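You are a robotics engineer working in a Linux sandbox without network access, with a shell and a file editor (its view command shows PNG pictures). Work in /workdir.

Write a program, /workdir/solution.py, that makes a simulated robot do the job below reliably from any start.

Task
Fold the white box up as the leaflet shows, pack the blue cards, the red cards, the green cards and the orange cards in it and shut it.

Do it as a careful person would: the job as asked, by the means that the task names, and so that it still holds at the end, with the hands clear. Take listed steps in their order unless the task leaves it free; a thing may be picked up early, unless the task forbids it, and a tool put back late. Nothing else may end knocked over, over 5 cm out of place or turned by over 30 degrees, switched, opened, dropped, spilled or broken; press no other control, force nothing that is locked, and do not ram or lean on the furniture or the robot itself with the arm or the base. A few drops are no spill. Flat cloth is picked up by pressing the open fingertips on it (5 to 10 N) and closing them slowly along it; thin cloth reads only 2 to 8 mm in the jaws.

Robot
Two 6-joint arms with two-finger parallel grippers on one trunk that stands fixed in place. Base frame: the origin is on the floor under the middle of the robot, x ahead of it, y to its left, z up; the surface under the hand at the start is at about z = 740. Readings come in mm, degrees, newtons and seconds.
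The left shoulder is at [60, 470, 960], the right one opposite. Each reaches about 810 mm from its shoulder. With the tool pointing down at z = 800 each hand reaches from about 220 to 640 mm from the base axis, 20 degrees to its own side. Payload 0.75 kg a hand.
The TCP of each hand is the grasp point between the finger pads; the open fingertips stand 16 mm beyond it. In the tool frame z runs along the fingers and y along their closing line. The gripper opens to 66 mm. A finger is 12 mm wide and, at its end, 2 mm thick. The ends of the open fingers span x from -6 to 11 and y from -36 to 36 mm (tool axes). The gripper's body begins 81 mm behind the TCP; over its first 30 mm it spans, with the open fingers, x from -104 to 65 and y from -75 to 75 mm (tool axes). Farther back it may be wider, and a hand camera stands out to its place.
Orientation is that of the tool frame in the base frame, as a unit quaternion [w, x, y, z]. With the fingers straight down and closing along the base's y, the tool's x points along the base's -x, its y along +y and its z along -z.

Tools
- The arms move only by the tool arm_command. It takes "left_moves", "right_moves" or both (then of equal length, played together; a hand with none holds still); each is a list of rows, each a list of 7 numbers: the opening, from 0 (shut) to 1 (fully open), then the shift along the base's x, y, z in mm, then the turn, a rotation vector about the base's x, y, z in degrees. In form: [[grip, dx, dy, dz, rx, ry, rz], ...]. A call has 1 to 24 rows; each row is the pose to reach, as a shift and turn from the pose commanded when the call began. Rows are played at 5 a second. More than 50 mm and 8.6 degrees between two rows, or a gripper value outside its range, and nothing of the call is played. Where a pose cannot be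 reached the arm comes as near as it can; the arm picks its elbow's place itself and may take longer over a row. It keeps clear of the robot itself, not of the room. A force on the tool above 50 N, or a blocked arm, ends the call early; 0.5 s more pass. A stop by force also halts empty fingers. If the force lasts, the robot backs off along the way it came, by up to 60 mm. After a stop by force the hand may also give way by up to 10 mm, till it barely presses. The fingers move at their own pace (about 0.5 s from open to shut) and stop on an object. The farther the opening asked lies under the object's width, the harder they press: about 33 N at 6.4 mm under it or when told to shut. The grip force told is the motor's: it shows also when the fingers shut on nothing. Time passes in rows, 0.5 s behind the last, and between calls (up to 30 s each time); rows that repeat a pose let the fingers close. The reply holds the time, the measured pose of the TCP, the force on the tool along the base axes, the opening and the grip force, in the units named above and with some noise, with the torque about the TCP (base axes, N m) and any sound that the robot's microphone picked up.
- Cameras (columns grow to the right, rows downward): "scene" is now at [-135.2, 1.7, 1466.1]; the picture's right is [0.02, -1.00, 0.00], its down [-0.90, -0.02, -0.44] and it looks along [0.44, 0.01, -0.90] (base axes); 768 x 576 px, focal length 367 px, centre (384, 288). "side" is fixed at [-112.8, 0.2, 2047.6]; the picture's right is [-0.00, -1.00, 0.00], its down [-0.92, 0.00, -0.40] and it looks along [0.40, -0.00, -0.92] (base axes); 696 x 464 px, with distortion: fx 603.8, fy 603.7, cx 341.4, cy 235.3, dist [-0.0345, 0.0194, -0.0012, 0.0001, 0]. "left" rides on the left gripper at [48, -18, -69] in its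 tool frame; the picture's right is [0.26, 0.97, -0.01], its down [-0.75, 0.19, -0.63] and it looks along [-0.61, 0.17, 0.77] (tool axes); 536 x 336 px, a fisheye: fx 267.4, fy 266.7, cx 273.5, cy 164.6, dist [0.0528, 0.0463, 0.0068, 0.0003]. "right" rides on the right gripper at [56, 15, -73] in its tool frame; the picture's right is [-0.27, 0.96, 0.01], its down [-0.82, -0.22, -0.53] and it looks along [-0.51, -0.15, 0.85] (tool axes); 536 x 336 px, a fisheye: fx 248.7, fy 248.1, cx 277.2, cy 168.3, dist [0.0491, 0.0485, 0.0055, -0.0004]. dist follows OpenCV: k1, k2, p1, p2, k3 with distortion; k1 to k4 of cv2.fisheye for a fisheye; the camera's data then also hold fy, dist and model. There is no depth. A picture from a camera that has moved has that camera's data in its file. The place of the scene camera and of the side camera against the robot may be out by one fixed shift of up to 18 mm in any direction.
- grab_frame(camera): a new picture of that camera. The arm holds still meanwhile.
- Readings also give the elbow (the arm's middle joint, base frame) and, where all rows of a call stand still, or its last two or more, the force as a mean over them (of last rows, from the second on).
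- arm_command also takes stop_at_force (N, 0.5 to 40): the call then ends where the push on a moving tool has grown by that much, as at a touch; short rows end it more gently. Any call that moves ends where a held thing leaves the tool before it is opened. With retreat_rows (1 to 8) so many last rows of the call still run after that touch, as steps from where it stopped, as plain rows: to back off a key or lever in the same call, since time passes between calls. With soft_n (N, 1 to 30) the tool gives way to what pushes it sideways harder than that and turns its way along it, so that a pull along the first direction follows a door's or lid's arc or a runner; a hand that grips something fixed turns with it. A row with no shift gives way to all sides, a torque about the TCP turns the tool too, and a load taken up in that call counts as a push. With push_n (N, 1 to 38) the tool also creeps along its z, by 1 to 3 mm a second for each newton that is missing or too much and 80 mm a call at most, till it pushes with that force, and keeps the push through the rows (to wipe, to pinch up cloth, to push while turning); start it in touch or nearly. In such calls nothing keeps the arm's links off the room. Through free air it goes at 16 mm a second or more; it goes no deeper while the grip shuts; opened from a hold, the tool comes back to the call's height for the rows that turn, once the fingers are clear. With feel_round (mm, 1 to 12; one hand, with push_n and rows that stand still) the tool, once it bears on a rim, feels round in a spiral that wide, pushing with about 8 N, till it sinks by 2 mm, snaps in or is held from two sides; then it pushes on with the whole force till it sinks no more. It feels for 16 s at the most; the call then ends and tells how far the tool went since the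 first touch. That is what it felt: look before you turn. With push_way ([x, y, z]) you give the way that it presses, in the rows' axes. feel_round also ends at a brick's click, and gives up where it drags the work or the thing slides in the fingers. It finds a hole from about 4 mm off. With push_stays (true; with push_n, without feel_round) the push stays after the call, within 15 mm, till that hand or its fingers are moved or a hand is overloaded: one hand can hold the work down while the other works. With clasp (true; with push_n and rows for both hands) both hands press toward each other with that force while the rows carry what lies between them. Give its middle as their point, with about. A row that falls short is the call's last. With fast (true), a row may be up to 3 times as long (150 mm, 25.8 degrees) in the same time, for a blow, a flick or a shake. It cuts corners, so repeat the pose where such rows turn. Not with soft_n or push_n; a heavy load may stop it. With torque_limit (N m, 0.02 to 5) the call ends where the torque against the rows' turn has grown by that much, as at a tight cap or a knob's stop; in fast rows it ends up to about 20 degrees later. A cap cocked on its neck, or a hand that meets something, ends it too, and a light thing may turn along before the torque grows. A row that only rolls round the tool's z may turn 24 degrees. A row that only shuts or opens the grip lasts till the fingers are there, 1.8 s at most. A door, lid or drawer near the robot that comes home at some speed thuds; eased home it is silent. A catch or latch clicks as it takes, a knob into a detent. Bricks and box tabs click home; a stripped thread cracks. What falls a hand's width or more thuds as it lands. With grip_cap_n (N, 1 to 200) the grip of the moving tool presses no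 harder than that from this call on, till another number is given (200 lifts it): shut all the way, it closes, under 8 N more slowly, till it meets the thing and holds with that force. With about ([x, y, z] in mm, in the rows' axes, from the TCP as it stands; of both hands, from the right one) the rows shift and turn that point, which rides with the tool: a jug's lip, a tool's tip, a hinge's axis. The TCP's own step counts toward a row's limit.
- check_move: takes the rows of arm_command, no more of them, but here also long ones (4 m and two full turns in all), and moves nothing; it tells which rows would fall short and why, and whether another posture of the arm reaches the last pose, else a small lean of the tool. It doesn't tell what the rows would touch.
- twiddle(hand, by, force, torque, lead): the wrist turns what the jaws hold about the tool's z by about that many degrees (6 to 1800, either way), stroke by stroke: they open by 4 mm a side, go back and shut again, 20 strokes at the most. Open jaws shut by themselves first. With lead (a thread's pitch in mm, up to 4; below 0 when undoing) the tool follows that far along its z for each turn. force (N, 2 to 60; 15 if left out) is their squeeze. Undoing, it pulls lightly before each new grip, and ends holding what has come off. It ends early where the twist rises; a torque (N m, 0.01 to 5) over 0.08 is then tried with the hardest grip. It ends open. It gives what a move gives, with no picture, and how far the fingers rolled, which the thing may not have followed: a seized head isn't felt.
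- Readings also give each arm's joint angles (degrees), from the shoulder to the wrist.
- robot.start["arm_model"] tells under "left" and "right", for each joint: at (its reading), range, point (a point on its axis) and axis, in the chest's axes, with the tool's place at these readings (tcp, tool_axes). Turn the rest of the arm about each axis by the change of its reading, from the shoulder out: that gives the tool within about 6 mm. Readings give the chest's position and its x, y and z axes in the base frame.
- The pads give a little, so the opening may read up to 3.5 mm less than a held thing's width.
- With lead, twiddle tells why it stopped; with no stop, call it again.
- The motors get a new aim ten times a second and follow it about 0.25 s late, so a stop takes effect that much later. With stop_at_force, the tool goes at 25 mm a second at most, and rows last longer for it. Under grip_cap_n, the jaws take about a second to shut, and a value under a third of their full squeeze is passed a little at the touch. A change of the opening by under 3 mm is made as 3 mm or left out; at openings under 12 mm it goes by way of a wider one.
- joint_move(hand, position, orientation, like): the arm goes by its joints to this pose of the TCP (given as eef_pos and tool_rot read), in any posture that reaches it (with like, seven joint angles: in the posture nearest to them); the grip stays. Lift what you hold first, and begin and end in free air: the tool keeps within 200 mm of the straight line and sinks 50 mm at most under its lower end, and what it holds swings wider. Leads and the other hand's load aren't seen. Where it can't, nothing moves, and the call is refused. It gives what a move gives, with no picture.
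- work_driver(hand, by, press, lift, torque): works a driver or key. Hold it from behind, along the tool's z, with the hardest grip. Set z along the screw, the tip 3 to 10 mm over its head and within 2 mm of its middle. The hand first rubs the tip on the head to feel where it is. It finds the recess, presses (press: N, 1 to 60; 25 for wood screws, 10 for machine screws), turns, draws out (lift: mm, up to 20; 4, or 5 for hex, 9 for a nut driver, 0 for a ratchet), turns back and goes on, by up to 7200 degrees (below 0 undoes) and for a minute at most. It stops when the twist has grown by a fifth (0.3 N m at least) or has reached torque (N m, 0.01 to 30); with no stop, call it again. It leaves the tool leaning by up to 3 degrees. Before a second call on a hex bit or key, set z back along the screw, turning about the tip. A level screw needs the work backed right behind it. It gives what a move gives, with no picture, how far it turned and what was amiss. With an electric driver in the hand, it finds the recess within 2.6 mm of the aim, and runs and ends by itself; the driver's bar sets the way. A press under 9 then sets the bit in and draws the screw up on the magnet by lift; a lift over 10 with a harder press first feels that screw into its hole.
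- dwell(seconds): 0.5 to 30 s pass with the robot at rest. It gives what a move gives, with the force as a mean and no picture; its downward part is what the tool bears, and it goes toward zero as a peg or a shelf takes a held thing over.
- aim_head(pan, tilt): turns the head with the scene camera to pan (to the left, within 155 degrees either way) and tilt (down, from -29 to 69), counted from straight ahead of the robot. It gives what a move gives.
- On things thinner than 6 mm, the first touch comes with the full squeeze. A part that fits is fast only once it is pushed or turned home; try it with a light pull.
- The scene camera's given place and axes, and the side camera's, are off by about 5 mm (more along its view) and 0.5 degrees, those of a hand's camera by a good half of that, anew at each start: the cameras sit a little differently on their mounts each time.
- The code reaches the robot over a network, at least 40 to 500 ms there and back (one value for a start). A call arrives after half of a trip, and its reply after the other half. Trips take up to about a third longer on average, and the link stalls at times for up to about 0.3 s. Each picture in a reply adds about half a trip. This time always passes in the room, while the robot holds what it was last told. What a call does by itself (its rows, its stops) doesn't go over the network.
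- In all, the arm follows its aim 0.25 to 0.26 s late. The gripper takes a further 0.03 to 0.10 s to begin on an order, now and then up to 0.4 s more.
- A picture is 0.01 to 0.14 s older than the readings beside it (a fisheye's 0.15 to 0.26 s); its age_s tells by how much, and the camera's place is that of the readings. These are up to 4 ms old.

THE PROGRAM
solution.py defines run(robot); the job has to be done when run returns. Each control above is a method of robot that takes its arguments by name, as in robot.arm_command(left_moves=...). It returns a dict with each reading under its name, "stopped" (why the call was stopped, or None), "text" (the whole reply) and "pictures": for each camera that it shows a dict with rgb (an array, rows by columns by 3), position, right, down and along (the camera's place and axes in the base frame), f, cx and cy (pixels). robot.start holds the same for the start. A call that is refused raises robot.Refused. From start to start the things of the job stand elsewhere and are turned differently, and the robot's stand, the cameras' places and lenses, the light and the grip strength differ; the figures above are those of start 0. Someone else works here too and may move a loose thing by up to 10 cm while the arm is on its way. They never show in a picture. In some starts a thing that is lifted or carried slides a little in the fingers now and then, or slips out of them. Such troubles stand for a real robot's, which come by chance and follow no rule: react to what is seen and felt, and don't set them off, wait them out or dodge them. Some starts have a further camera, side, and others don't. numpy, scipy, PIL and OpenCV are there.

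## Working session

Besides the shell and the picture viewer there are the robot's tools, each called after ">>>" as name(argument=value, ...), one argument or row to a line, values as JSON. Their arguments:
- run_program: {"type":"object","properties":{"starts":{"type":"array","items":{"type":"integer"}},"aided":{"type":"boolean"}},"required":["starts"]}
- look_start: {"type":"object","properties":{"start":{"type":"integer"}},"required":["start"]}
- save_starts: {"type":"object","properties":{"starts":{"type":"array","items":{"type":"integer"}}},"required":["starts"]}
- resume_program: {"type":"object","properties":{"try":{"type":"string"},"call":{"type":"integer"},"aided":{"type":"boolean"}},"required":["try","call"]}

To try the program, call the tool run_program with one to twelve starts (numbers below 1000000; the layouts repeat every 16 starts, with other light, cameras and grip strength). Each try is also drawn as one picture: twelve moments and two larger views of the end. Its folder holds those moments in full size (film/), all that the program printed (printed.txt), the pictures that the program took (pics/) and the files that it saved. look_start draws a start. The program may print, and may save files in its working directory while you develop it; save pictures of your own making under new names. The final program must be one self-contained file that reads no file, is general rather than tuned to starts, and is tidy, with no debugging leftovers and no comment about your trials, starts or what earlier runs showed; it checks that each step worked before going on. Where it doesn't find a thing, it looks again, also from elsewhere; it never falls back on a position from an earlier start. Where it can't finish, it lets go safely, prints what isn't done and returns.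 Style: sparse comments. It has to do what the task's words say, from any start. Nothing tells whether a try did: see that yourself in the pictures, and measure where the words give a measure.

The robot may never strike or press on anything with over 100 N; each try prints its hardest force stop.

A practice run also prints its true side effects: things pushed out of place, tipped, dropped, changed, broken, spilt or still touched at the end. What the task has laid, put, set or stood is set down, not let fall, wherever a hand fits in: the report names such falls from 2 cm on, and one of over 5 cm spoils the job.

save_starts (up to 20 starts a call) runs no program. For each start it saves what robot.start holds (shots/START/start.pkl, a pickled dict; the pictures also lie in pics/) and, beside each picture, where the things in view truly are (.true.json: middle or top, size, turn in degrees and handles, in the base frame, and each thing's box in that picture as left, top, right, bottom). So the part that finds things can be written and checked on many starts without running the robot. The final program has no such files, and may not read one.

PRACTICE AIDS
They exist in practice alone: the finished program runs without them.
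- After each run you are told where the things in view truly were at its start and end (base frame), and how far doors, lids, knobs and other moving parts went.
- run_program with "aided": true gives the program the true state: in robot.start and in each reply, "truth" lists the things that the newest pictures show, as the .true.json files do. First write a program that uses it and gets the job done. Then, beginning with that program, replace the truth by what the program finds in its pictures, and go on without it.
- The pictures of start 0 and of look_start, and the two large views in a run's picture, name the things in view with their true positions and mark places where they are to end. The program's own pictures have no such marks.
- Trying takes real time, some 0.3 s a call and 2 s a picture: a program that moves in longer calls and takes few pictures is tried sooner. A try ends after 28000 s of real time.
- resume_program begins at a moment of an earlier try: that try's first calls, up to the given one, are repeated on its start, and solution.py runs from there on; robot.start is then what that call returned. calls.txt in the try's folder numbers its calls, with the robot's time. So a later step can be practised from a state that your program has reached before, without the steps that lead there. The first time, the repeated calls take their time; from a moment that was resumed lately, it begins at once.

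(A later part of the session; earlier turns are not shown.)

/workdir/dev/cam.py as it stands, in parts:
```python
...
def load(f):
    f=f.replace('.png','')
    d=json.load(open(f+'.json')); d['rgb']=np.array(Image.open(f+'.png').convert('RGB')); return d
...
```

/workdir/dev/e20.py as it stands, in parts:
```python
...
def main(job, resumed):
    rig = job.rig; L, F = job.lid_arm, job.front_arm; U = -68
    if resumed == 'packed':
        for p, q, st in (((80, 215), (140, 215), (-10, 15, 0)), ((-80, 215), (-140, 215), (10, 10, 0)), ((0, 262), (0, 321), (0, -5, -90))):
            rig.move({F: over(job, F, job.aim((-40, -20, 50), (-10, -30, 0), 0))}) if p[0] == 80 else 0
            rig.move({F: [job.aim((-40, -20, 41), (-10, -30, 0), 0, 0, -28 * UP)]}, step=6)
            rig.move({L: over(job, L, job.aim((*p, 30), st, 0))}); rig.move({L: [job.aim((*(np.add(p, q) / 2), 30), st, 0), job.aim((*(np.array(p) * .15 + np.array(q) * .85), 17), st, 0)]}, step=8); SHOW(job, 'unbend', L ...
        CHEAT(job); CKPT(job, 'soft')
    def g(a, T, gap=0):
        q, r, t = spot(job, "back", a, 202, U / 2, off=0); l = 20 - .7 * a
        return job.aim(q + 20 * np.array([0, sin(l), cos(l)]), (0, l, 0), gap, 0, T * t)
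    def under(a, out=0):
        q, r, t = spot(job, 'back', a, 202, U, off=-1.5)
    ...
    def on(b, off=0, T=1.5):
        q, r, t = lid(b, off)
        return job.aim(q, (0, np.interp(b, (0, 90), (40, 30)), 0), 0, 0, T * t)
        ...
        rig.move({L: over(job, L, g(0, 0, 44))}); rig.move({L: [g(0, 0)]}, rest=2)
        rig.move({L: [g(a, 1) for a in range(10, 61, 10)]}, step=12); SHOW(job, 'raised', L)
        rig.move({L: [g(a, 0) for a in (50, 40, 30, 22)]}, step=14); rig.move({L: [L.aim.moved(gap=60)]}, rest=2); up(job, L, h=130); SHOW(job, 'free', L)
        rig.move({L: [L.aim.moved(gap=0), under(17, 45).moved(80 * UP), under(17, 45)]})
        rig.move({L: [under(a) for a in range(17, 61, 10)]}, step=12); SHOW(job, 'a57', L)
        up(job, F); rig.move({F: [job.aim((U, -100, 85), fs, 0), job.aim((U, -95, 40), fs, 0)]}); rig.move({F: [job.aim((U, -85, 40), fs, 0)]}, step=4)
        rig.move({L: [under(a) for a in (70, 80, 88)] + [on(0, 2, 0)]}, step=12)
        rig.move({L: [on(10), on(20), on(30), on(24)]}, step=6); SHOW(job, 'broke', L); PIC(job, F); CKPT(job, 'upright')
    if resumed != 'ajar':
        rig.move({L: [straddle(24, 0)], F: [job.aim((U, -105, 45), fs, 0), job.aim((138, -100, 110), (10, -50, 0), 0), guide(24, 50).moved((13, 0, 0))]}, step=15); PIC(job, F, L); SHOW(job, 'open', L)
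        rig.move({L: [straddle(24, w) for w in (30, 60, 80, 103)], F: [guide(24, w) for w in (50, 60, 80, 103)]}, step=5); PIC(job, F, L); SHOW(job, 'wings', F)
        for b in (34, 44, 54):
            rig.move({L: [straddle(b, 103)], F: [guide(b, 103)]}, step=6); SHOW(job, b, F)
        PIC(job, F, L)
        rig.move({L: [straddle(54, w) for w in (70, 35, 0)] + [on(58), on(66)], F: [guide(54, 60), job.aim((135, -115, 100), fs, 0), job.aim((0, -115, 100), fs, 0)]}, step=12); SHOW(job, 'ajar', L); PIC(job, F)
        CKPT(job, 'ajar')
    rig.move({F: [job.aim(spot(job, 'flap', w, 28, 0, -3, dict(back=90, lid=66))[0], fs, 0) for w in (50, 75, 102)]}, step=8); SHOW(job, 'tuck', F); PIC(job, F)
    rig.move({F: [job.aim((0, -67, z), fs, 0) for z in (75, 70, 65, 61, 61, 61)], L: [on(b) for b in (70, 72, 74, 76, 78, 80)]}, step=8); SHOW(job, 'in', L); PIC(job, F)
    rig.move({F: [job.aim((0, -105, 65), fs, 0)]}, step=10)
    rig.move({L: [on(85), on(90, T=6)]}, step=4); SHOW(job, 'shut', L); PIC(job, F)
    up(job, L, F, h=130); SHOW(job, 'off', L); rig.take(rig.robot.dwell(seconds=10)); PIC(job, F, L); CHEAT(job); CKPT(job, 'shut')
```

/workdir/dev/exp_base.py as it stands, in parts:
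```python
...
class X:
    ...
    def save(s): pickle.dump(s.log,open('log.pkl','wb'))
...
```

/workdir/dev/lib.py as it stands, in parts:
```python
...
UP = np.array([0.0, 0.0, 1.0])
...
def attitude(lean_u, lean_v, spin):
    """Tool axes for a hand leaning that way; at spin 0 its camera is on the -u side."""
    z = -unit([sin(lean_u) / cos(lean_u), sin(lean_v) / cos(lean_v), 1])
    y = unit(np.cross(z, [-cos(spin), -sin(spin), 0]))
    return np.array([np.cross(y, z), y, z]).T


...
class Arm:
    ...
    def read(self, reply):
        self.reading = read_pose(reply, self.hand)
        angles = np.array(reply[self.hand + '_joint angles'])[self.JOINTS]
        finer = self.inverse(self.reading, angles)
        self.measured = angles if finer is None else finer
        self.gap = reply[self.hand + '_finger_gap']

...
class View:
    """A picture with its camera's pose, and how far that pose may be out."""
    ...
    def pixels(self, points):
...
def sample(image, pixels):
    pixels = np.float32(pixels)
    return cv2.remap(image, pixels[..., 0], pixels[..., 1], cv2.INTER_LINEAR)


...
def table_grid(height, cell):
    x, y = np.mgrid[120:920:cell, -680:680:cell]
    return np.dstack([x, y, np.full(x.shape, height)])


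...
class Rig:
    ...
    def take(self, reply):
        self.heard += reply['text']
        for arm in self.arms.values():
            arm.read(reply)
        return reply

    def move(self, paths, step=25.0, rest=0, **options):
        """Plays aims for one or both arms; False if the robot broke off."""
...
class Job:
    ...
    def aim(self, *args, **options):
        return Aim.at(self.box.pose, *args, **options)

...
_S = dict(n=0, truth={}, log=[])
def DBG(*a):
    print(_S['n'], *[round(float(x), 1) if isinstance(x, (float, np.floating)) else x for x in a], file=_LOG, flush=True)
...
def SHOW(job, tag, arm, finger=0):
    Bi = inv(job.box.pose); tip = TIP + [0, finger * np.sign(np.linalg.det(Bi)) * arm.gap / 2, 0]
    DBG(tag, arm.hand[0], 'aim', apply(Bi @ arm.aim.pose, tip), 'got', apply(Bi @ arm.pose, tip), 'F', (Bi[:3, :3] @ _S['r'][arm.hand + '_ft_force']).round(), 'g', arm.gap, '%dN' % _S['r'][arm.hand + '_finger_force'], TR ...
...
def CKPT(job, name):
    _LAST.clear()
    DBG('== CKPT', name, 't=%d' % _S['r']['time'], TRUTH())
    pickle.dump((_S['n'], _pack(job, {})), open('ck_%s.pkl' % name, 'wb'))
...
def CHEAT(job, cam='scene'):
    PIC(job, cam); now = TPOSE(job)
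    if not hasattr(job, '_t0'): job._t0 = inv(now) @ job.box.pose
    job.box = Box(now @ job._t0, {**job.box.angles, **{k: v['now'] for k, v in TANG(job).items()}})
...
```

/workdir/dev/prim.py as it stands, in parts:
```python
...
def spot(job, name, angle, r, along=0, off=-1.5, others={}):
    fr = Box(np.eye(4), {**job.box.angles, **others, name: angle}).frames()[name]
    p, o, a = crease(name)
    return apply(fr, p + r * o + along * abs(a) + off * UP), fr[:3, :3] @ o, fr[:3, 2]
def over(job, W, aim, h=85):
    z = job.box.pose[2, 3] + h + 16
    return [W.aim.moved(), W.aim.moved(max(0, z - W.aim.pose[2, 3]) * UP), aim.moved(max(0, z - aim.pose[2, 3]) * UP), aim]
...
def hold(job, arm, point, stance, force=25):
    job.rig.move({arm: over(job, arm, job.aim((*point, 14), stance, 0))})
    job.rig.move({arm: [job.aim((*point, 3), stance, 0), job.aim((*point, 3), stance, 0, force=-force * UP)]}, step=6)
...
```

```bash
cd /workdir && sed 's/  */ /g; s/| T.*t0//' runs/024_start0/log.txt | head -17; sed 's/  */ /g; s/| T.*t0//' runs/023_start0/log.txt | cut -c1-170
```

```text
68 back r aim [-131. 30. 29.7] got [-130.6 29.8 32.8] F [2. 1. 3.] g 23.7  Lside=49 Rside=68
69 rest r aim [-120.5 30. 36.5] got [-121.1 30.4 38.9] F [-0. 1. -3.] g 23.7  Lside=53
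70 forth r aim [-80.8 30. 28.4] got [-78. 30.6 31.2] F [-6. -6. 8.] g 24.0  Lbe=-2 Lfe=-2 Lside=136
71 rest r aim [-95.4 30. 37.6] got [-97.1 30.8 39.4] F [ 3. 5. -1.] g 23.7  Lside=106
72 rest r aim [-104.7 30. 39.2] got [-106.2 30.9 40.6] F [ 3. 5. -3.] g 23.7  Lside=92
73 rest r aim [-114.1 30. 38.4] got [-113.5 30.4 39. ] F [ 4. 6. -3.] g 23.7  Lside=82
74 rest r aim [-128.4 30. 37. ] got [-127.9 29.7 38.6] F [ 3. 4. -4.] g 23.7  Lside=73
75 rest r aim [-135.7 30. 32.5] got [-134.6 30.8 36.2] F [ 2. 4. -1.] g 23.7  
76 back r aim [-138.6 30. 19.8] got [-139.4 29.3 19.1] F [1. 0. 5.] g 23.7  Lside=25
77 rest r aim [-116. 30. 38.] got [-116.4 30.5 39.7] F [-1. 1. -3.] g 23.7  Lside=50
78 forth r aim [-80.6 30. 28.4] got [-70. 33.4 37. ] F [-3. -3. 10.] g 23.7  Lbe=-4 Lfe=-4 Lside=137
79 rest r aim [-95.3 30. 37.6] got [-88.1 32.2 47.9] F [3. 4. 3.] g 23.4  Lbe=-1 Lfe=-1 Lside=112
80 rest r aim [-104.7 30. 39.2] got [-97.8 32.4 50.7] F [3. 2. 3.] g 23.7  Lside=100
81 rest r aim [-114.1 30. 38.4] got [-109.1 32.5 51. ] F [2. 0. 7.] g 23.7  Lside=87
82 rest r aim [-128.4 30. 37. ] got [-128.7 32.6 45.2] F [2. 3. 1.] g 23.7  Lside=63
83 rest r aim [-135.7 30. 32.5] got [-134. 32.8 42.2] F [1. 1. 3.] g 23.7  Lside=56
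84 back r aim [-128.6 30. 31.7] got [-129.1 30. 34.3] F [1. 2. 1.] g 23.7  Lside=52
152 up r aim [ -0. -115.8 36.6] got [ 2.4 -115.3 37.6] F [-3. -8. 2.] g 25.2  front=6 inner=14 Lbe=91 Lfe=86 Lside=65 Rbe=92 Rfe=92 Rside=65 top=100
153 over r aim [ 0. -99.3 9.5] got [ 2.3 -97.5 11.7] F [-2. -3. 7.] g 18.3  front=-0 inner=12 Lfe=96 Rfe=96 top=154
155 back r aim [ -0. -139.7 39.7] got [ 1.3 -138.1 41.4] F [ 5. 5. -2.] g 47.1  inner=5 Lfe=92 Rfe=92 top=81
156 == CKPT pre t=269  inner=5 Lbe=91 Lfe=92 Lside=65 Rbe=92 Rfe=92 Rside=65 top=81
159 grip r aim [ 0. -130.8 29.5] got [ -0.4 -131.4 29.9] F [2. 1. 2.] g 1.8  top=84
161 raised r aim [ -0. -62.6 76.4] got [ -0.9 -66.1 76.3] F [-10. -13. 4.] g 2.1  front=99 inner=-3 Lfe=113 Rfe=113 top=11
163 opened r aim [ -0. -73. 72.] got [ 2.1 -74.3 74.1] F [-2. -2. -3.] g 63.9  front=50 inner=3 Lfe=92 Rfe=92 top=51
166 == CKPT free t=282  front=49 inner=3 Lbe=91 Lfe=92 Lside=64 Rbe=92 Rfe=92 Rside=64 top=51
```

```bash
cd /workdir && cat > dev/e21.py <<'E'
def main(job, resumed):
    rig = job.rig; L, F = job.lid_arm, job.front_arm
    CHEAT(job)
    hold(job, L, (55, 70), (0, 28, 30))
    name, ws, along = 'near side', (-3, -20, 90), 30
    f = int(np.sign(attitude(*ws)[:, 1] @ [-1, 0, 0]))
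    def fw(a, T=4):
        q, r, t = spot(job, name, a, 49 if a < 85 else 34, along)
        return job.aim(q - 15 * UP * (a < 85), ws, 40, f, T * t * min(1, a / 100 + .2))
    def bw(a, T=2):
        q, r, t = spot(job, name, a, 34, along, 1.5)
        return job.aim(q, ws, 40, -f, -T * t)
    rig.move({F: over(job, F, fw(58, 0))})
    def cycle(forth):
        rig.move({F: [fw(a) for a in np.linspace(58, forth, 7)]}, step=8); SHOW(job, 'forth', F, f)
        rig.move({F: [fw(a, 0) for a in np.linspace(forth, 60, 7)]}, step=8); SHOW(job, ' rest', F, f); DBG('t', _S['r']['time'])
    def back(b):
        rig.move({F: [bw(a) for a in np.linspace(100, b, 6)]}, step=8); SHOW(job, 'back', F, -f)
        rig.move({F: [bw(a, 0) for a in np.linspace(b, 100, 6)]}, step=8); SHOW(job, ' rest', F, -f)
    wait = lambda s: (rig.take(rig.robot.dwell(seconds=s)), SHOW(job, 'waited', F))
    cycle(115); wait(10); cycle(115); wait(30); cycle(115); wait(30); wait(30); cycle(115); back(50); cycle(115); back(50); wait(20); cycle(115)
E
./build e21 016:sides
```

```text
resume runs/016_start0 call 63
```

>>> resume_program(
  try="016_start0",
  call=63,
  aided=true,
)

```text
start 0: the program ran to its end; ended at 293 s after 25 calls; force stops 0; side effects: cardbox is still touched; picture: runs/035_start0/film.png
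truly, at the start (base frame, mm): white box middle [396.0, -119.0, 742.0], turned -13.0 degrees; blue cards middle [296.0, -354.0, 750.0], turned 15.0 degrees; white box inside top [396.0, -117.0, 743.0], turned -13.0 degrees; red cards middle [373.0, 264.0, 750.0], turned -36.0 degrees; green cards middle [515.0, -391.0, 750.0], turned -160.0 degrees; orange cards middle [445.0, 348.0, 750.0], turned 169.0 degrees; white box right front ear middle [498.0, -254.0, 742.0], turned to -0.0 degrees (shut 90.0, open 0.0); white box wall top middle [365.0, -250.0, 742.0], turned to -0.0 degrees (shut 90.0, open 0.0); white box inner wall middle [358.0, -276.0, 742.0], turned to -0.0 degrees (shut 90.0, open 0.0); white box front wall middle [371.0, -222.0, 742.0], turned to -0.0 degrees (shut 90.0, open 0.0); white box left lid wing middle [327.0, 114.0, 742.0], turned to 0.0 degrees (shut 90.0, open 0.0); white box left back ear middle [293.0, 14.0, 742.0], turned to 0.0 degrees (shut 90.0, open 0.0); white box right side middle [523.0, -149.0, 742.0], turned to 0.0 degrees (shut 90.0, open 0.0); white box lid middle [444.0, 83.0, 742.0], turned to 0.0 degrees (shut 90.0, open 0.0); white box back wall middle [420.0, -16.0, 742.0], turned to -0.0 degrees (shut 90.0, open 0.0); white box lid flap middle [466.0, 177.0, 742.0], turned to 0.0 degrees (shut 90.0, open 0.0)
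truly, at the end (base frame, mm): white box middle [417.0, -82.0, 742.0], turned -3.0 degrees; blue cards middle [296.0, -354.0, 750.0], turned 15.0 degrees; white box inside top [417.0, -80.0, 743.0], turned -3.0 degrees; red cards middle [374.0, 286.0, 750.0], turned -19.0 degrees; green cards middle [515.0, -391.0, 750.0], turned -160.0 degrees; orange cards middle [445.0, 348.0, 750.0], turned 169.0 degrees; white box left side middle [302.0, -75.0, 765.0], turned to 68.9 degrees (shut 90.0, open 0.0); white box right back ear middle [539.0, 17.0, 765.0], turned to -0.5 degrees (shut 90.0, open 0.0); white box back wall middle [423.0, 25.0, 742.0], turned to 0.0 degrees (shut 90.0, open 0.0); white box left back ear middle [308.0, 31.0, 765.0], turned to -1.0 degrees (shut 90.0, open 0.0); white box right side middle [533.0, -88.0, 765.0], turned to 68.0 degrees (shut 90.0, open 0.0); white box left front ear middle [296.0, -182.0, 765.0], turned to -1.0 degrees (shut 90.0, open 0.0); white box lid middle [429.0, 125.0, 742.0], turned to -0.0 degrees (shut 90.0, open 0.0); white box right lid wing middle [550.0, 122.0, 742.0], turned to 0.1 degrees (shut 90.0, open 0.0); white box front wall middle [411.0, -188.0, 742.0], turned to -0.0 degrees (shut 90.0, open 0.0); white box left lid wing middle [309.0, 135.0, 742.0], turned to 0.1 degrees (shut 90.0, open 0.0)
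truly, parts that move: white box right front ear turns from 90 (shut) to 0 (open) degrees: -0 at the start, -0.5 to -0 on the way, -0.5 at the end; white box wall top turns from 90 (shut) to 0 (open) degrees: -0 at the start, -0 to 0.1 on the way, 0.1 at the end; white box inner wall turns from 90 (shut) to 0 (open) degrees: -0 at the start, -0 to -0 on the way, -0 at the end; white box front wall turns from 90 (shut) to 0 (open) degrees: -0 at the start, -0 to -0 on the way, -0 at the end; white box left lid wing turns from 90 (shut) to 0 (open) degrees: 0 at the start, 0 to 0.1 on the way, 0.1 at the end; white box left back ear turns from 90 (shut) to 0 (open) degrees: 0 at the start, -1.8 to 0 on the way, -1 at the end; white box right side turns from 90 (shut) to 0 (open) degrees: 0 at the start, 0 to 134.3 on the way, 68 at the end; white box lid turns from 90 (shut) to 0 (open) degrees: 0 at the start, 0 to 0 on the way, -0 at the end
```

```bash
cd /workdir && ./lg | sed 's/  */ /g; s/aim.*got//; s/| T.*t0//'
```

```text
runs/035_start0 23:59
68 forth r  [-92.6 30.7 36.4] F [-6. -5. 4.] g 39.9 0N  Lside=114 Rside=68
69 rest r  [-130.5 30.5 31.9] F [ 4. 5. -3.] g 39.6 0N  Lside=69
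69 t 136.7
70 waited r  [-110.7 30.3 32.9] F [ 4. 5. -3.] g 39.6 0N  
71 forth r  [-90.7 31.2 37.4] F [-6. -5. 4.] g 39.9 1N  Lside=116
72 rest r  [-131.2 29.2 32. ] F [ 4. 5. -4.] g 39.6 0N  Lside=69
72 t 152.2
73 waited r  [-111.4 29. 33.2] F [ 4. 6. -3.] g 39.6 0N  
74 forth r  [-90.3 31.4 36. ] F [-6. -4. 3.] g 39.9 1N  Lside=117
75 rest r  [-130.6 30.1 31.9] F [ 3. 5. -3.] g 39.6 0N  Lside=69
75 t 187.9
76 waited r  [-111.1 29.8 32.9] F [ 3. 5. -2.] g 39.6 0N  
77 waited r  [-111.1 29.8 33. ] F [ 4. 6. -3.] g 39.6 0N  
78 forth r  [-89.8 31.5 37.3] F [-6. -6. 3.] g 39.9 0N  Lside=117
79 rest r  [-131.8 30.9 31.3] F [ 4. 5. -3.] g 39.6 0N  Lside=69
79 t 254.1
80 back r  [-127.5 30.3 32.5] F [2. 2. 0.] g 39.9 0N  Lside=52
81 rest r  [-100.1 30.4 37.7] F [-4. -5. 2.] g 39.6 0N  
82 forth r  [-92. 31.4 37. ] F [-6. -4. 4.] g 39.9 0N  Lside=114
83 rest r  [-131.8 31.2 31.1] F [ 5. 6. -3.] g 39.6 0N  Lside=69
83 t 263.0
84 back r  [-128.5 29.9 31.5] F [ 3. 3. -2.] g 39.9 0N  Lside=50
85 rest r  [-100.3 30.3 36.5] F [-4. -5. 2.] g 39.6 0N  Lside=53
86 waited r  [-120. 30.5 35.4] F [-3. -4. 2.] g 39.6 0N  
87 forth r  [-92. 31.3 37.1] F [-6. -5. 4.] g 39.9 0N  Lside=114
88 rest r  [-131.6 29.9 31.7] F [ 3. 5. -2.] g 39.6 0N  Lside=69
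88 t 292.4
```

```bash
cd /workdir && python3 - <<'E'
s=open('dev/e20.py').read()
s=s.replace("U = -68","U = 0").replace("(((80, 215), (140, 215), (-10, 15, 0)), ((-80, 215), (-140, 215), (10, 10, 0)), ((0, 262), (0, 321), (0, -5, -90)))","(((0, 262), (0, 321), (0, -5, -90)),)").replace("if p[0] == 80 else 0","")
s=s.replace("if resumed != 'ajar':","rig.move({L: [on(b) for b in (40, 50, 60, 66)]}, step=8); CKPT(job, 'ajar')\n    if 0:")
open('dev/e22.py','w').write(s)
E
./build e22 032:packed && ./dry
```

```text
resume runs/032_start0 call 381
dry ok: 24 moves, 66 s
```

>>> resume_program(
  try="032_start0",
  call=381,
  aided=true,
)

```text
start 0: the program ran to its end; ended at 682 s after 33 calls; force stops 0; side effects: cardbox lid is still touched; picture: runs/036_start0/film.png
truly, at the start (base frame, mm): white box middle [396.0, -119.0, 742.0], turned -13.0 degrees; blue cards middle [296.0, -354.0, 750.0], turned 15.0 degrees; white box inside top [396.0, -117.0, 743.0], turned -13.0 degrees; red cards middle [373.0, 264.0, 750.0], turned -36.0 degrees; green cards middle [515.0, -391.0, 750.0], turned -160.0 degrees; orange cards middle [445.0, 348.0, 750.0], turned 169.0 degrees; white box right front ear middle [498.0, -254.0, 742.0], turned to -0.0 degrees (shut 90.0, open 0.0); white box wall top middle [365.0, -250.0, 742.0], turned to -0.0 degrees (shut 90.0, open 0.0); white box inner wall middle [358.0, -276.0, 742.0], turned to -0.0 degrees (shut 90.0, open 0.0); white box front wall middle [371.0, -222.0, 742.0], turned to -0.0 degrees (shut 90.0, open 0.0); white box left lid wing middle [327.0, 114.0, 742.0], turned to 0.0 degrees (shut 90.0, open 0.0); white box left back ear middle [293.0, 14.0, 742.0], turned to 0.0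 degrees (shut 90.0, open 0.0); white box right side middle [523.0, -149.0, 742.0], turned to 0.0 degrees (shut 90.0, open 0.0); white box lid middle [444.0, 83.0, 742.0], turned to 0.0 degrees (shut 90.0, open 0.0); white box back wall middle [420.0, -16.0, 742.0], turned to -0.0 degrees (shut 90.0, open 0.0); white box lid flap middle [466.0, 177.0, 742.0], turned to 0.0 degrees (shut 90.0, open 0.0)
truly, at the end (base frame, mm): white box middle [404.0, -29.0, 742.0], turned -2.0 degrees; blue cards middle [443.0, -34.0, 753.0], turned -92.0 degrees; white box inside top [404.0, -27.0, 743.0], turned -2.0 degrees; red cards middle [366.0, -24.0, 753.0], turned 88.0 degrees; green cards middle [444.0, -33.0, 772.0], turned 88.0 degrees; orange cards middle [365.0, -24.0, 772.0], turned -92.0 degrees; white box lid flap middle [402.0, -82.0, 891.0], turned to 6.3 degrees (shut 90.0, open 0.0); white box lid middle [405.0, -3.0, 836.0], turned to 61.6 degrees (shut 90.0, open 0.0); white box wall top middle [401.0, -108.0, 792.0], turned to 78.7 degrees (shut 90.0, open 0.0); white box right lid wing middle [507.0, -21.0, 822.0], turned to 89.0 degrees (shut 90.0, open 0.0); white box left lid wing middle [302.0, -12.0, 822.0], turned to 88.8 degrees (shut 90.0, open 0.0); white box front wall middle [401.0, -111.0, 767.0], turned to 89.5 degrees (shut 90.0, open 0.0); white box inner wall middle [401.0, -104.0, 768.0], turned to 100.3 degrees (shut 90.0, open 0.0); white box back wall middle [408.0, 56.0, 766.0], turned to 82.1 degrees (shut 90.0, open 0.0); white box right side middle [511.0, -34.0, 767.0], turned to 89.1 degrees (shut 90.0, open 0.0); white box left side middle [297.0, -25.0, 767.0], turned to 89.2 degrees (shut 90.0, open 0.0)
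truly, parts that move: white box right front ear turns from 90 (shut) to 0 (open) degrees: -0 at the start, -0 to -0 on the way, -0 at the end; white box wall top turns from 90 (shut) to 0 (open) degrees: -0 at the start, -0 to 78.7 on the way, 78.7 at the end; white box inner wall turns from 90 (shut) to 0 (open) degrees: -0 at the start, -0 to 100.3 on the way, 100.3 at the end; white box front wall turns from 90 (shut) to 0 (open) degrees: -0 at the start, -0 to 89.5 on the way, 89.5 at the end; white box left lid wing turns from 90 (shut) to 0 (open) degrees: 0 at the start, 0 to 88.8 on the way, 88.8 at the end; white box left back ear turns from 90 (shut) to 0 (open) degrees: 0 at the start, 0 to 86.6 on the way, 86.6 at the end; white box right side turns from 90 (shut) to 0 (open) degrees: 0 at the start, 0 to 89.1 on the way, 89.1 at the end; white box lid turns from 90 (shut) to 0 (open) degrees: 0 at the start, -0.5 to 91.9 on the way, 61.6 at the end
```

```bash
cd /workdir && ./lg | sed 's/  */ /g; s/aim.*got//'
```

```text
runs/036_start0 00:02
385 unbend l  [ 0.2 308. 18.4] F [ 1. -4. 2.] g 0.0 24N | T [401, -26, 742] y-1 t0 front=90 inner=100 Lbe=84 Lwing=89 Lside=89 flap=24 Rwing=89 top=79
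387 == CKPT soft t=620 | T [401, -26, 742] y-1 t0 front=90 inner=100 Lbe=84 Lside=89 flap=56 Rwing=89 Rside=89 top=79
390 raised l  [ -2.3 174.3 192.6] F [-8. 8. -5.] g 1.8 33N | T [401, -26, 742] y-1 t0 back=51 Lbe=87 Lwing=89 lid=11 flap=50
393 free l  [ -0.1 272.1 132.7] F [ 0. 1. -3.] g 59.7 0N | T [401, -26, 742] y-1 t0 back=16 lid=-0 flap=63
395 a57 l  [ 2. 192.7 149.1] F [-0. 2. -4.] g 0.0 25N | T [401, -26, 742] y-1 t0 back=48 lid=9
400 broke l  [ 0.9 40.9 149.4] F [ 7. -6. -0.] g 0.0 25N | T [401, -27, 742] y-1 t0 back=90 lid=22
401 == CKPT upright t=656 | T [401, -27, 742] y-1 t0 back=90 front=90 inner=100 Lwing=89 Lside=89 lid=22 flap=63 Rwing=89 Rside=89 top=79
402 == CKPT ajar t=660 | T [401, -27, 742] y-1 t0 back=90 front=90 inner=100 Lwing=89 lid=64 flap=63 Rbe=92 Rwing=89 Rside=89 top=79
403 tuck r  [ 9.3 -85. 78.4] F [ -5. -12. -0.] g 0.0 25N | T [405, -26, 742] y0 t0 back=88 lid=66 flap=52
405 in l  [ 10.6 -16.7 86.6] F [-9. 15. 16.] g 0.0 25N | T [407, -28, 742] y-1 t0 back=91 lid=70 flap=70
408 shut l  [ 6. -20.2 53.9] F [-2. 5. 6.] g 0.0 25N | T [404, -29, 742] y-2 t0 back=88 lid=92 flap=-26
410 off l  [ 2.2 -21. 129.6] F [-0. 2. -4.] g 0.0 25N | T [404, -29, 742] y-2 t0 back=82 Lside=89 lid=62 flap=6
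414 == CKPT shut t=681 | T [404, -29, 742] y-2 t0 back=82 front=90 inner=100 Lwing=89 Lside=89 lid=62 flap=6 Rwing=89 Rside=89 top=79
```

```bash
cd /workdir && python3 - <<'E'
s=open('dev/e22.py').read()
s=s.replace("    rig.move({F: [job.aim(spot(job, 'flap'","    rig.move({F: [job.aim((0, -120, 50), fs, 0), job.aim((0, -115, 100), fs, 0)]})\n    rig.move({F: [job.aim(spot(job, 'flap'")
open('dev/e22.py','w').write(s)
E
./build e22 036:ajar
```

```text
resume runs/036_start0 call 402
```

>>> resume_program(
  try="036_start0",
  call=402,
  aided=true,
)

```text
start 0: the program ran to its end; ended at 686 s after 14 calls; force stops 0; side effects: none; picture: runs/037_start0/film.png
truly, at the start (base frame, mm): white box middle [396.0, -119.0, 742.0], turned -13.0 degrees; blue cards middle [296.0, -354.0, 750.0], turned 15.0 degrees; white box inside top [396.0, -117.0, 743.0], turned -13.0 degrees; red cards middle [373.0, 264.0, 750.0], turned -36.0 degrees; green cards middle [515.0, -391.0, 750.0], turned -160.0 degrees; orange cards middle [445.0, 348.0, 750.0], turned 169.0 degrees; white box right front ear middle [498.0, -254.0, 742.0], turned to -0.0 degrees (shut 90.0, open 0.0); white box wall top middle [365.0, -250.0, 742.0], turned to -0.0 degrees (shut 90.0, open 0.0); white box inner wall middle [358.0, -276.0, 742.0], turned to -0.0 degrees (shut 90.0, open 0.0); white box front wall middle [371.0, -222.0, 742.0], turned to -0.0 degrees (shut 90.0, open 0.0); white box left lid wing middle [327.0, 114.0, 742.0], turned to 0.0 degrees (shut 90.0, open 0.0); white box left back ear middle [293.0, 14.0, 742.0], turned to 0.0 degrees (shut 90.0, open 0.0); white box right side middle [523.0, -149.0, 742.0], turned to 0.0 degrees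 (shut 90.0, open 0.0); white box lid middle [444.0, 83.0, 742.0], turned to 0.0 degrees (shut 90.0, open 0.0); white box back wall middle [420.0, -16.0, 742.0], turned to -0.0 degrees (shut 90.0, open 0.0); white box lid flap middle [466.0, 177.0, 742.0], turned to 0.0 degrees (shut 90.0, open 0.0)
truly, at the end (base frame, mm): white box middle [400.0, -27.0, 742.0], turned -1.0 degrees; blue cards middle [439.0, -32.0, 753.0], turned -91.0 degrees; white box inside top [401.0, -25.0, 743.0], turned -1.0 degrees; red cards middle [363.0, -23.0, 753.0], turned 89.0 degrees; green cards middle [441.0, -33.0, 772.0], turned 89.0 degrees; orange cards middle [361.0, -24.0, 772.0], turned -91.0 degrees; white box lid middle [401.0, -20.0, 788.0], turned to 94.2 degrees (shut 90.0, open 0.0); white box wall top middle [399.0, -105.0, 792.0], turned to 78.7 degrees (shut 90.0, open 0.0); white box front wall middle [399.0, -108.0, 767.0], turned to 89.5 degrees (shut 90.0, open 0.0); white box inner wall middle [399.0, -101.0, 768.0], turned to 100.3 degrees (shut 90.0, open 0.0); white box lid flap middle [399.0, -97.0, 765.0], turned to 85.6 degrees (shut 90.0, open 0.0); white box right lid wing middle [503.0, -24.0, 769.0], turned to 89.1 degrees (shut 90.0, open 0.0); white box back wall middle [402.0, 56.0, 767.0], turned to 87.8 degrees (shut 90.0, open 0.0); white box right side middle [507.0, -29.0, 767.0], turned to 89.7 degrees (shut 90.0, open 0.0); white box left lid wing middle [298.0, -20.0, 769.0], turned to 88.8 degrees (shut 90.0, open 0.0); white box left side middle [294.0, -24.0, 767.0], turned to 89.6 degrees (shut 90.0, open 0.0)
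truly, parts that move: white box right front ear turns from 90 (shut) to 0 (open) degrees: -0 at the start, -0 to -0 on the way, -0 at the end; white box wall top turns from 90 (shut) to 0 (open) degrees: -0 at the start, -0 to 78.7 on the way, 78.7 at the end; white box inner wall turns from 90 (shut) to 0 (open) degrees: -0 at the start, -0 to 100.3 on the way, 100.3 at the end; white box front wall turns from 90 (shut) to 0 (open) degrees: -0 at the start, -0 to 89.5 on the way, 89.5 at the end; white box left lid wing turns from 90 (shut) to 0 (open) degrees: 0 at the start, 0 to 88.8 on the way, 88.8 at the end; white box left back ear turns from 90 (shut) to 0 (open) degrees: 0 at the start, 0 to 86.6 on the way, 86.6 at the end; white box right side turns from 90 (shut) to 0 (open) degrees: 0 at the start, 0 to 89.7 on the way, 89.7 at the end; white box lid turns from 90 (shut) to 0 (open) degrees: 0 at the start, -0.5 to 94.2 on the way, 94.2 at the end
```

```bash
cd /workdir && ./lg | sed 's/  */ /g; s/aim.*got//'
```

```text
runs/037_start0 00:06
403 == CKPT ajar t=663 | T [401, -27, 742] y-1 t0 back=90 front=90 inner=100 Lwing=89 lid=64 flap=63 Rbe=92 Rwing=89 Rside=89 top=79
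405 tuck r  [ 3.5 -68.9 88.2] F [-3. -4. 2.] g 0.0 25N | T [401, -27, 742] y-1 t0 flap=96
407 in l  [ 1.7 -20. 72.6] F [-6. 8. 4.] g 0.0 26N | T [401, -27, 742] y-1 t0 back=88 Lfe=90 lid=81 flap=103
410 shut l  [ 0.7 -20.6 50.1] F [-5. 5. 3.] g 0.0 26N | T [400, -27, 742] y-1 t0 Lside=89 lid=94 flap=86
412 off l  [ 1.8 -22.4 130.3] F [-1. 1. -4.] g 0.0 25N | T [400, -27, 742] y-1 t0 
416 == CKPT shut t=685 | T [400, -27, 742] y-1 t0 back=88 front=90 inner=100 Lwing=89 Lside=90 lid=94 flap=86 Rwing=89 Rside=90 top=79
```

```bash
cd /workdir && ./m . 3 520 414-416
```

```text
(no output)
```

View /workdir/pics/a.png

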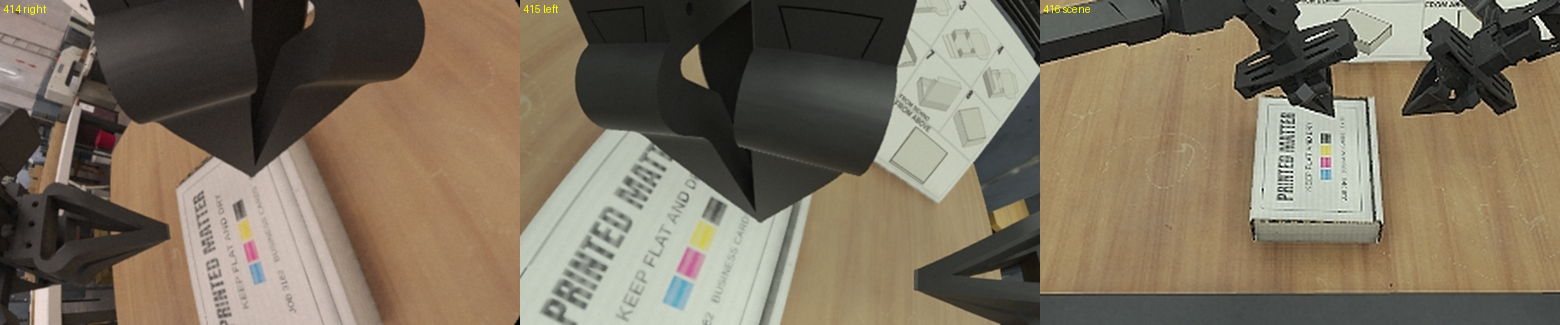

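```bash
cd /workdir && ./build e22 036:ajar >/dev/null && cat > dev/t4.py <<'E'
import sys; sys.path.insert(0,'dev')
from lib import *
from PIL import Image
ims=[]
for s in list(range(16))+[16,20,23,36,1004]:
    st=pickle.load(open(f'shots/{s}/start.pkl','rb')); v=View(st['pictures']['scene'])
    g=table_grid(758,2.6)[20:280,40:-40]; ims.append(np.uint8(sample(v.rgb,v.pixels(g)))[::-1,::-1])
Image.fromarray(np.vstack([np.hstack(ims[k:k+4]) for k in range(0,20,4)])).save('pics/a.png')
E
python3 dev/t4.py
```

```text
(no output)
```

View /workdir/pics/a.png

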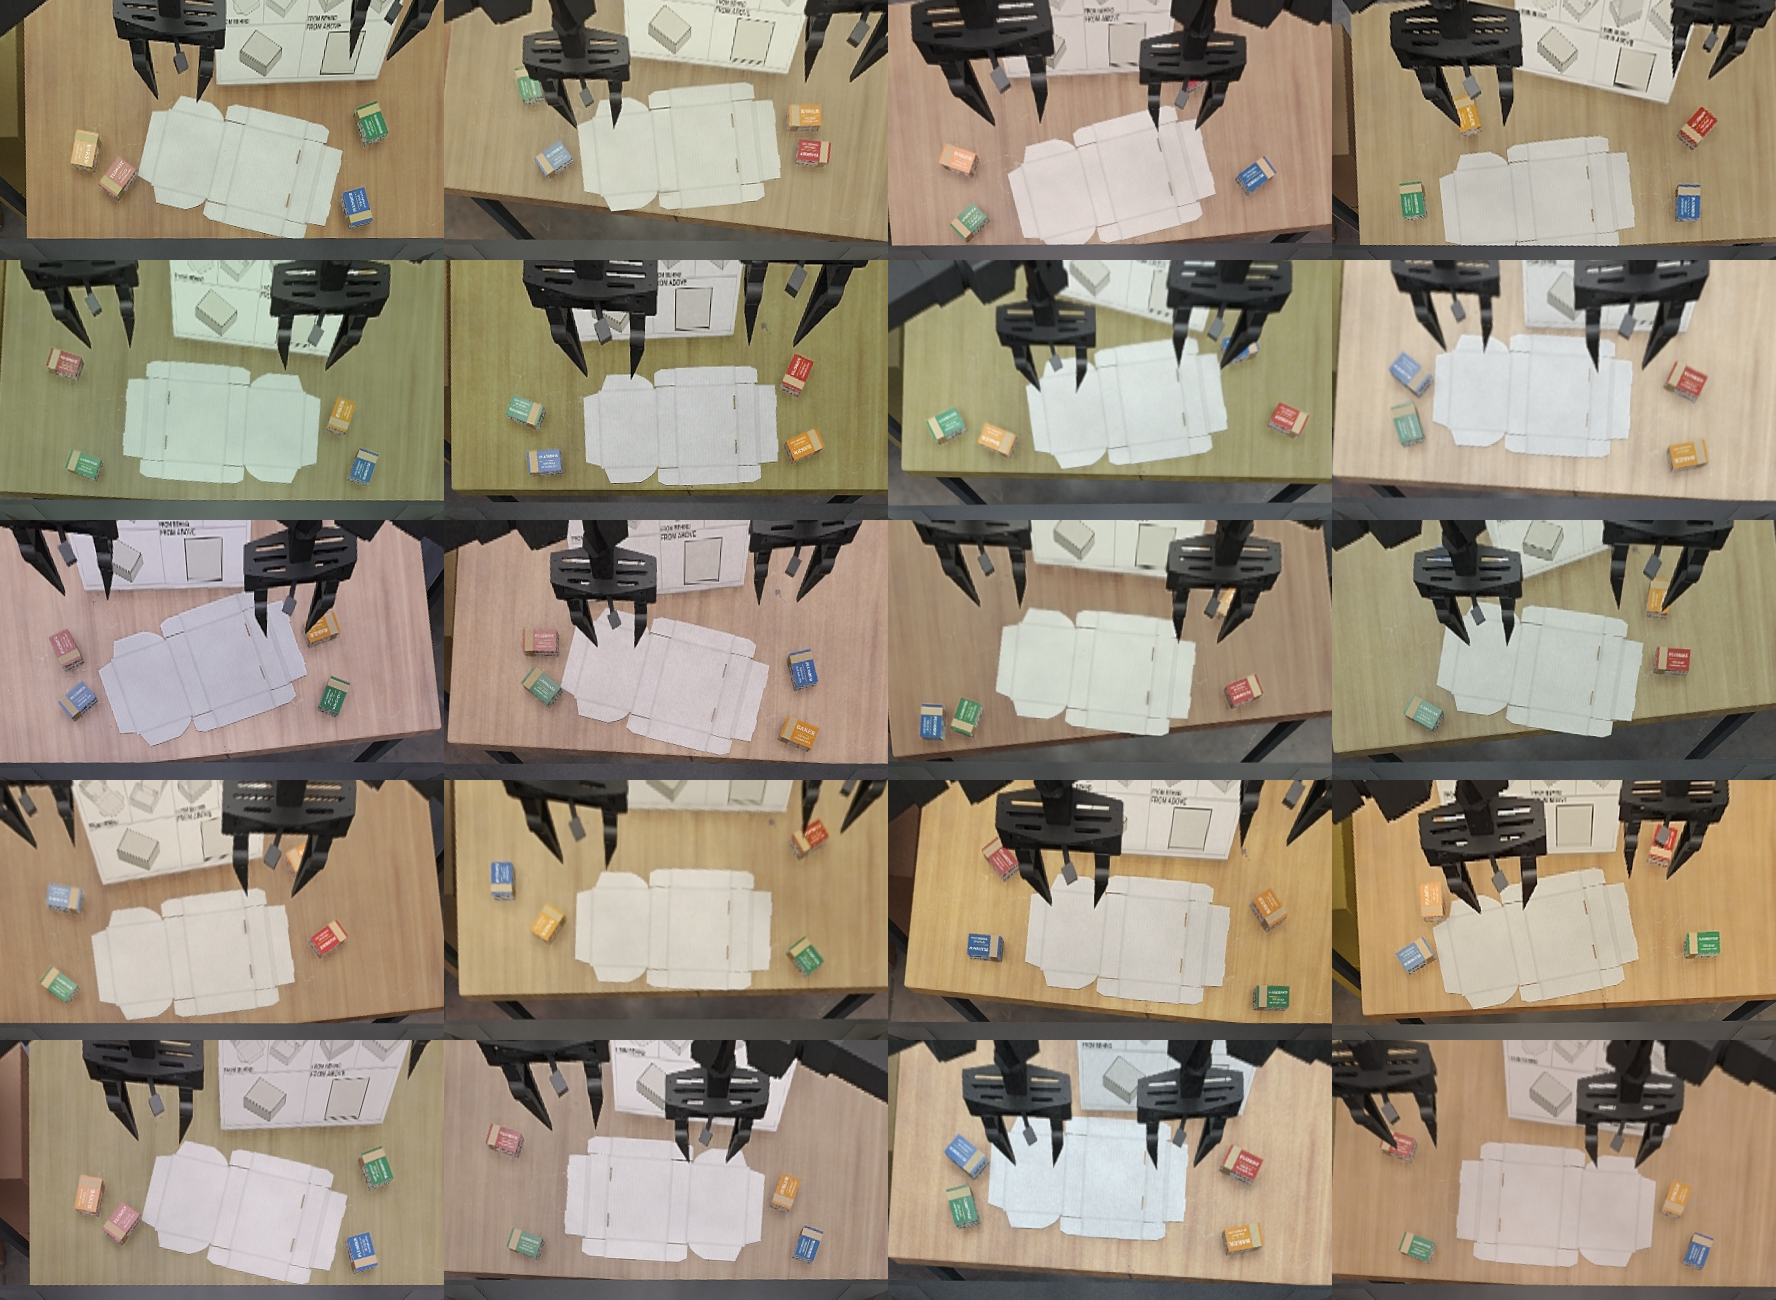

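```bash
cd /workdir && ./m 032 3 536 305 323 342 360 316 372
```

```text
(no output)
```

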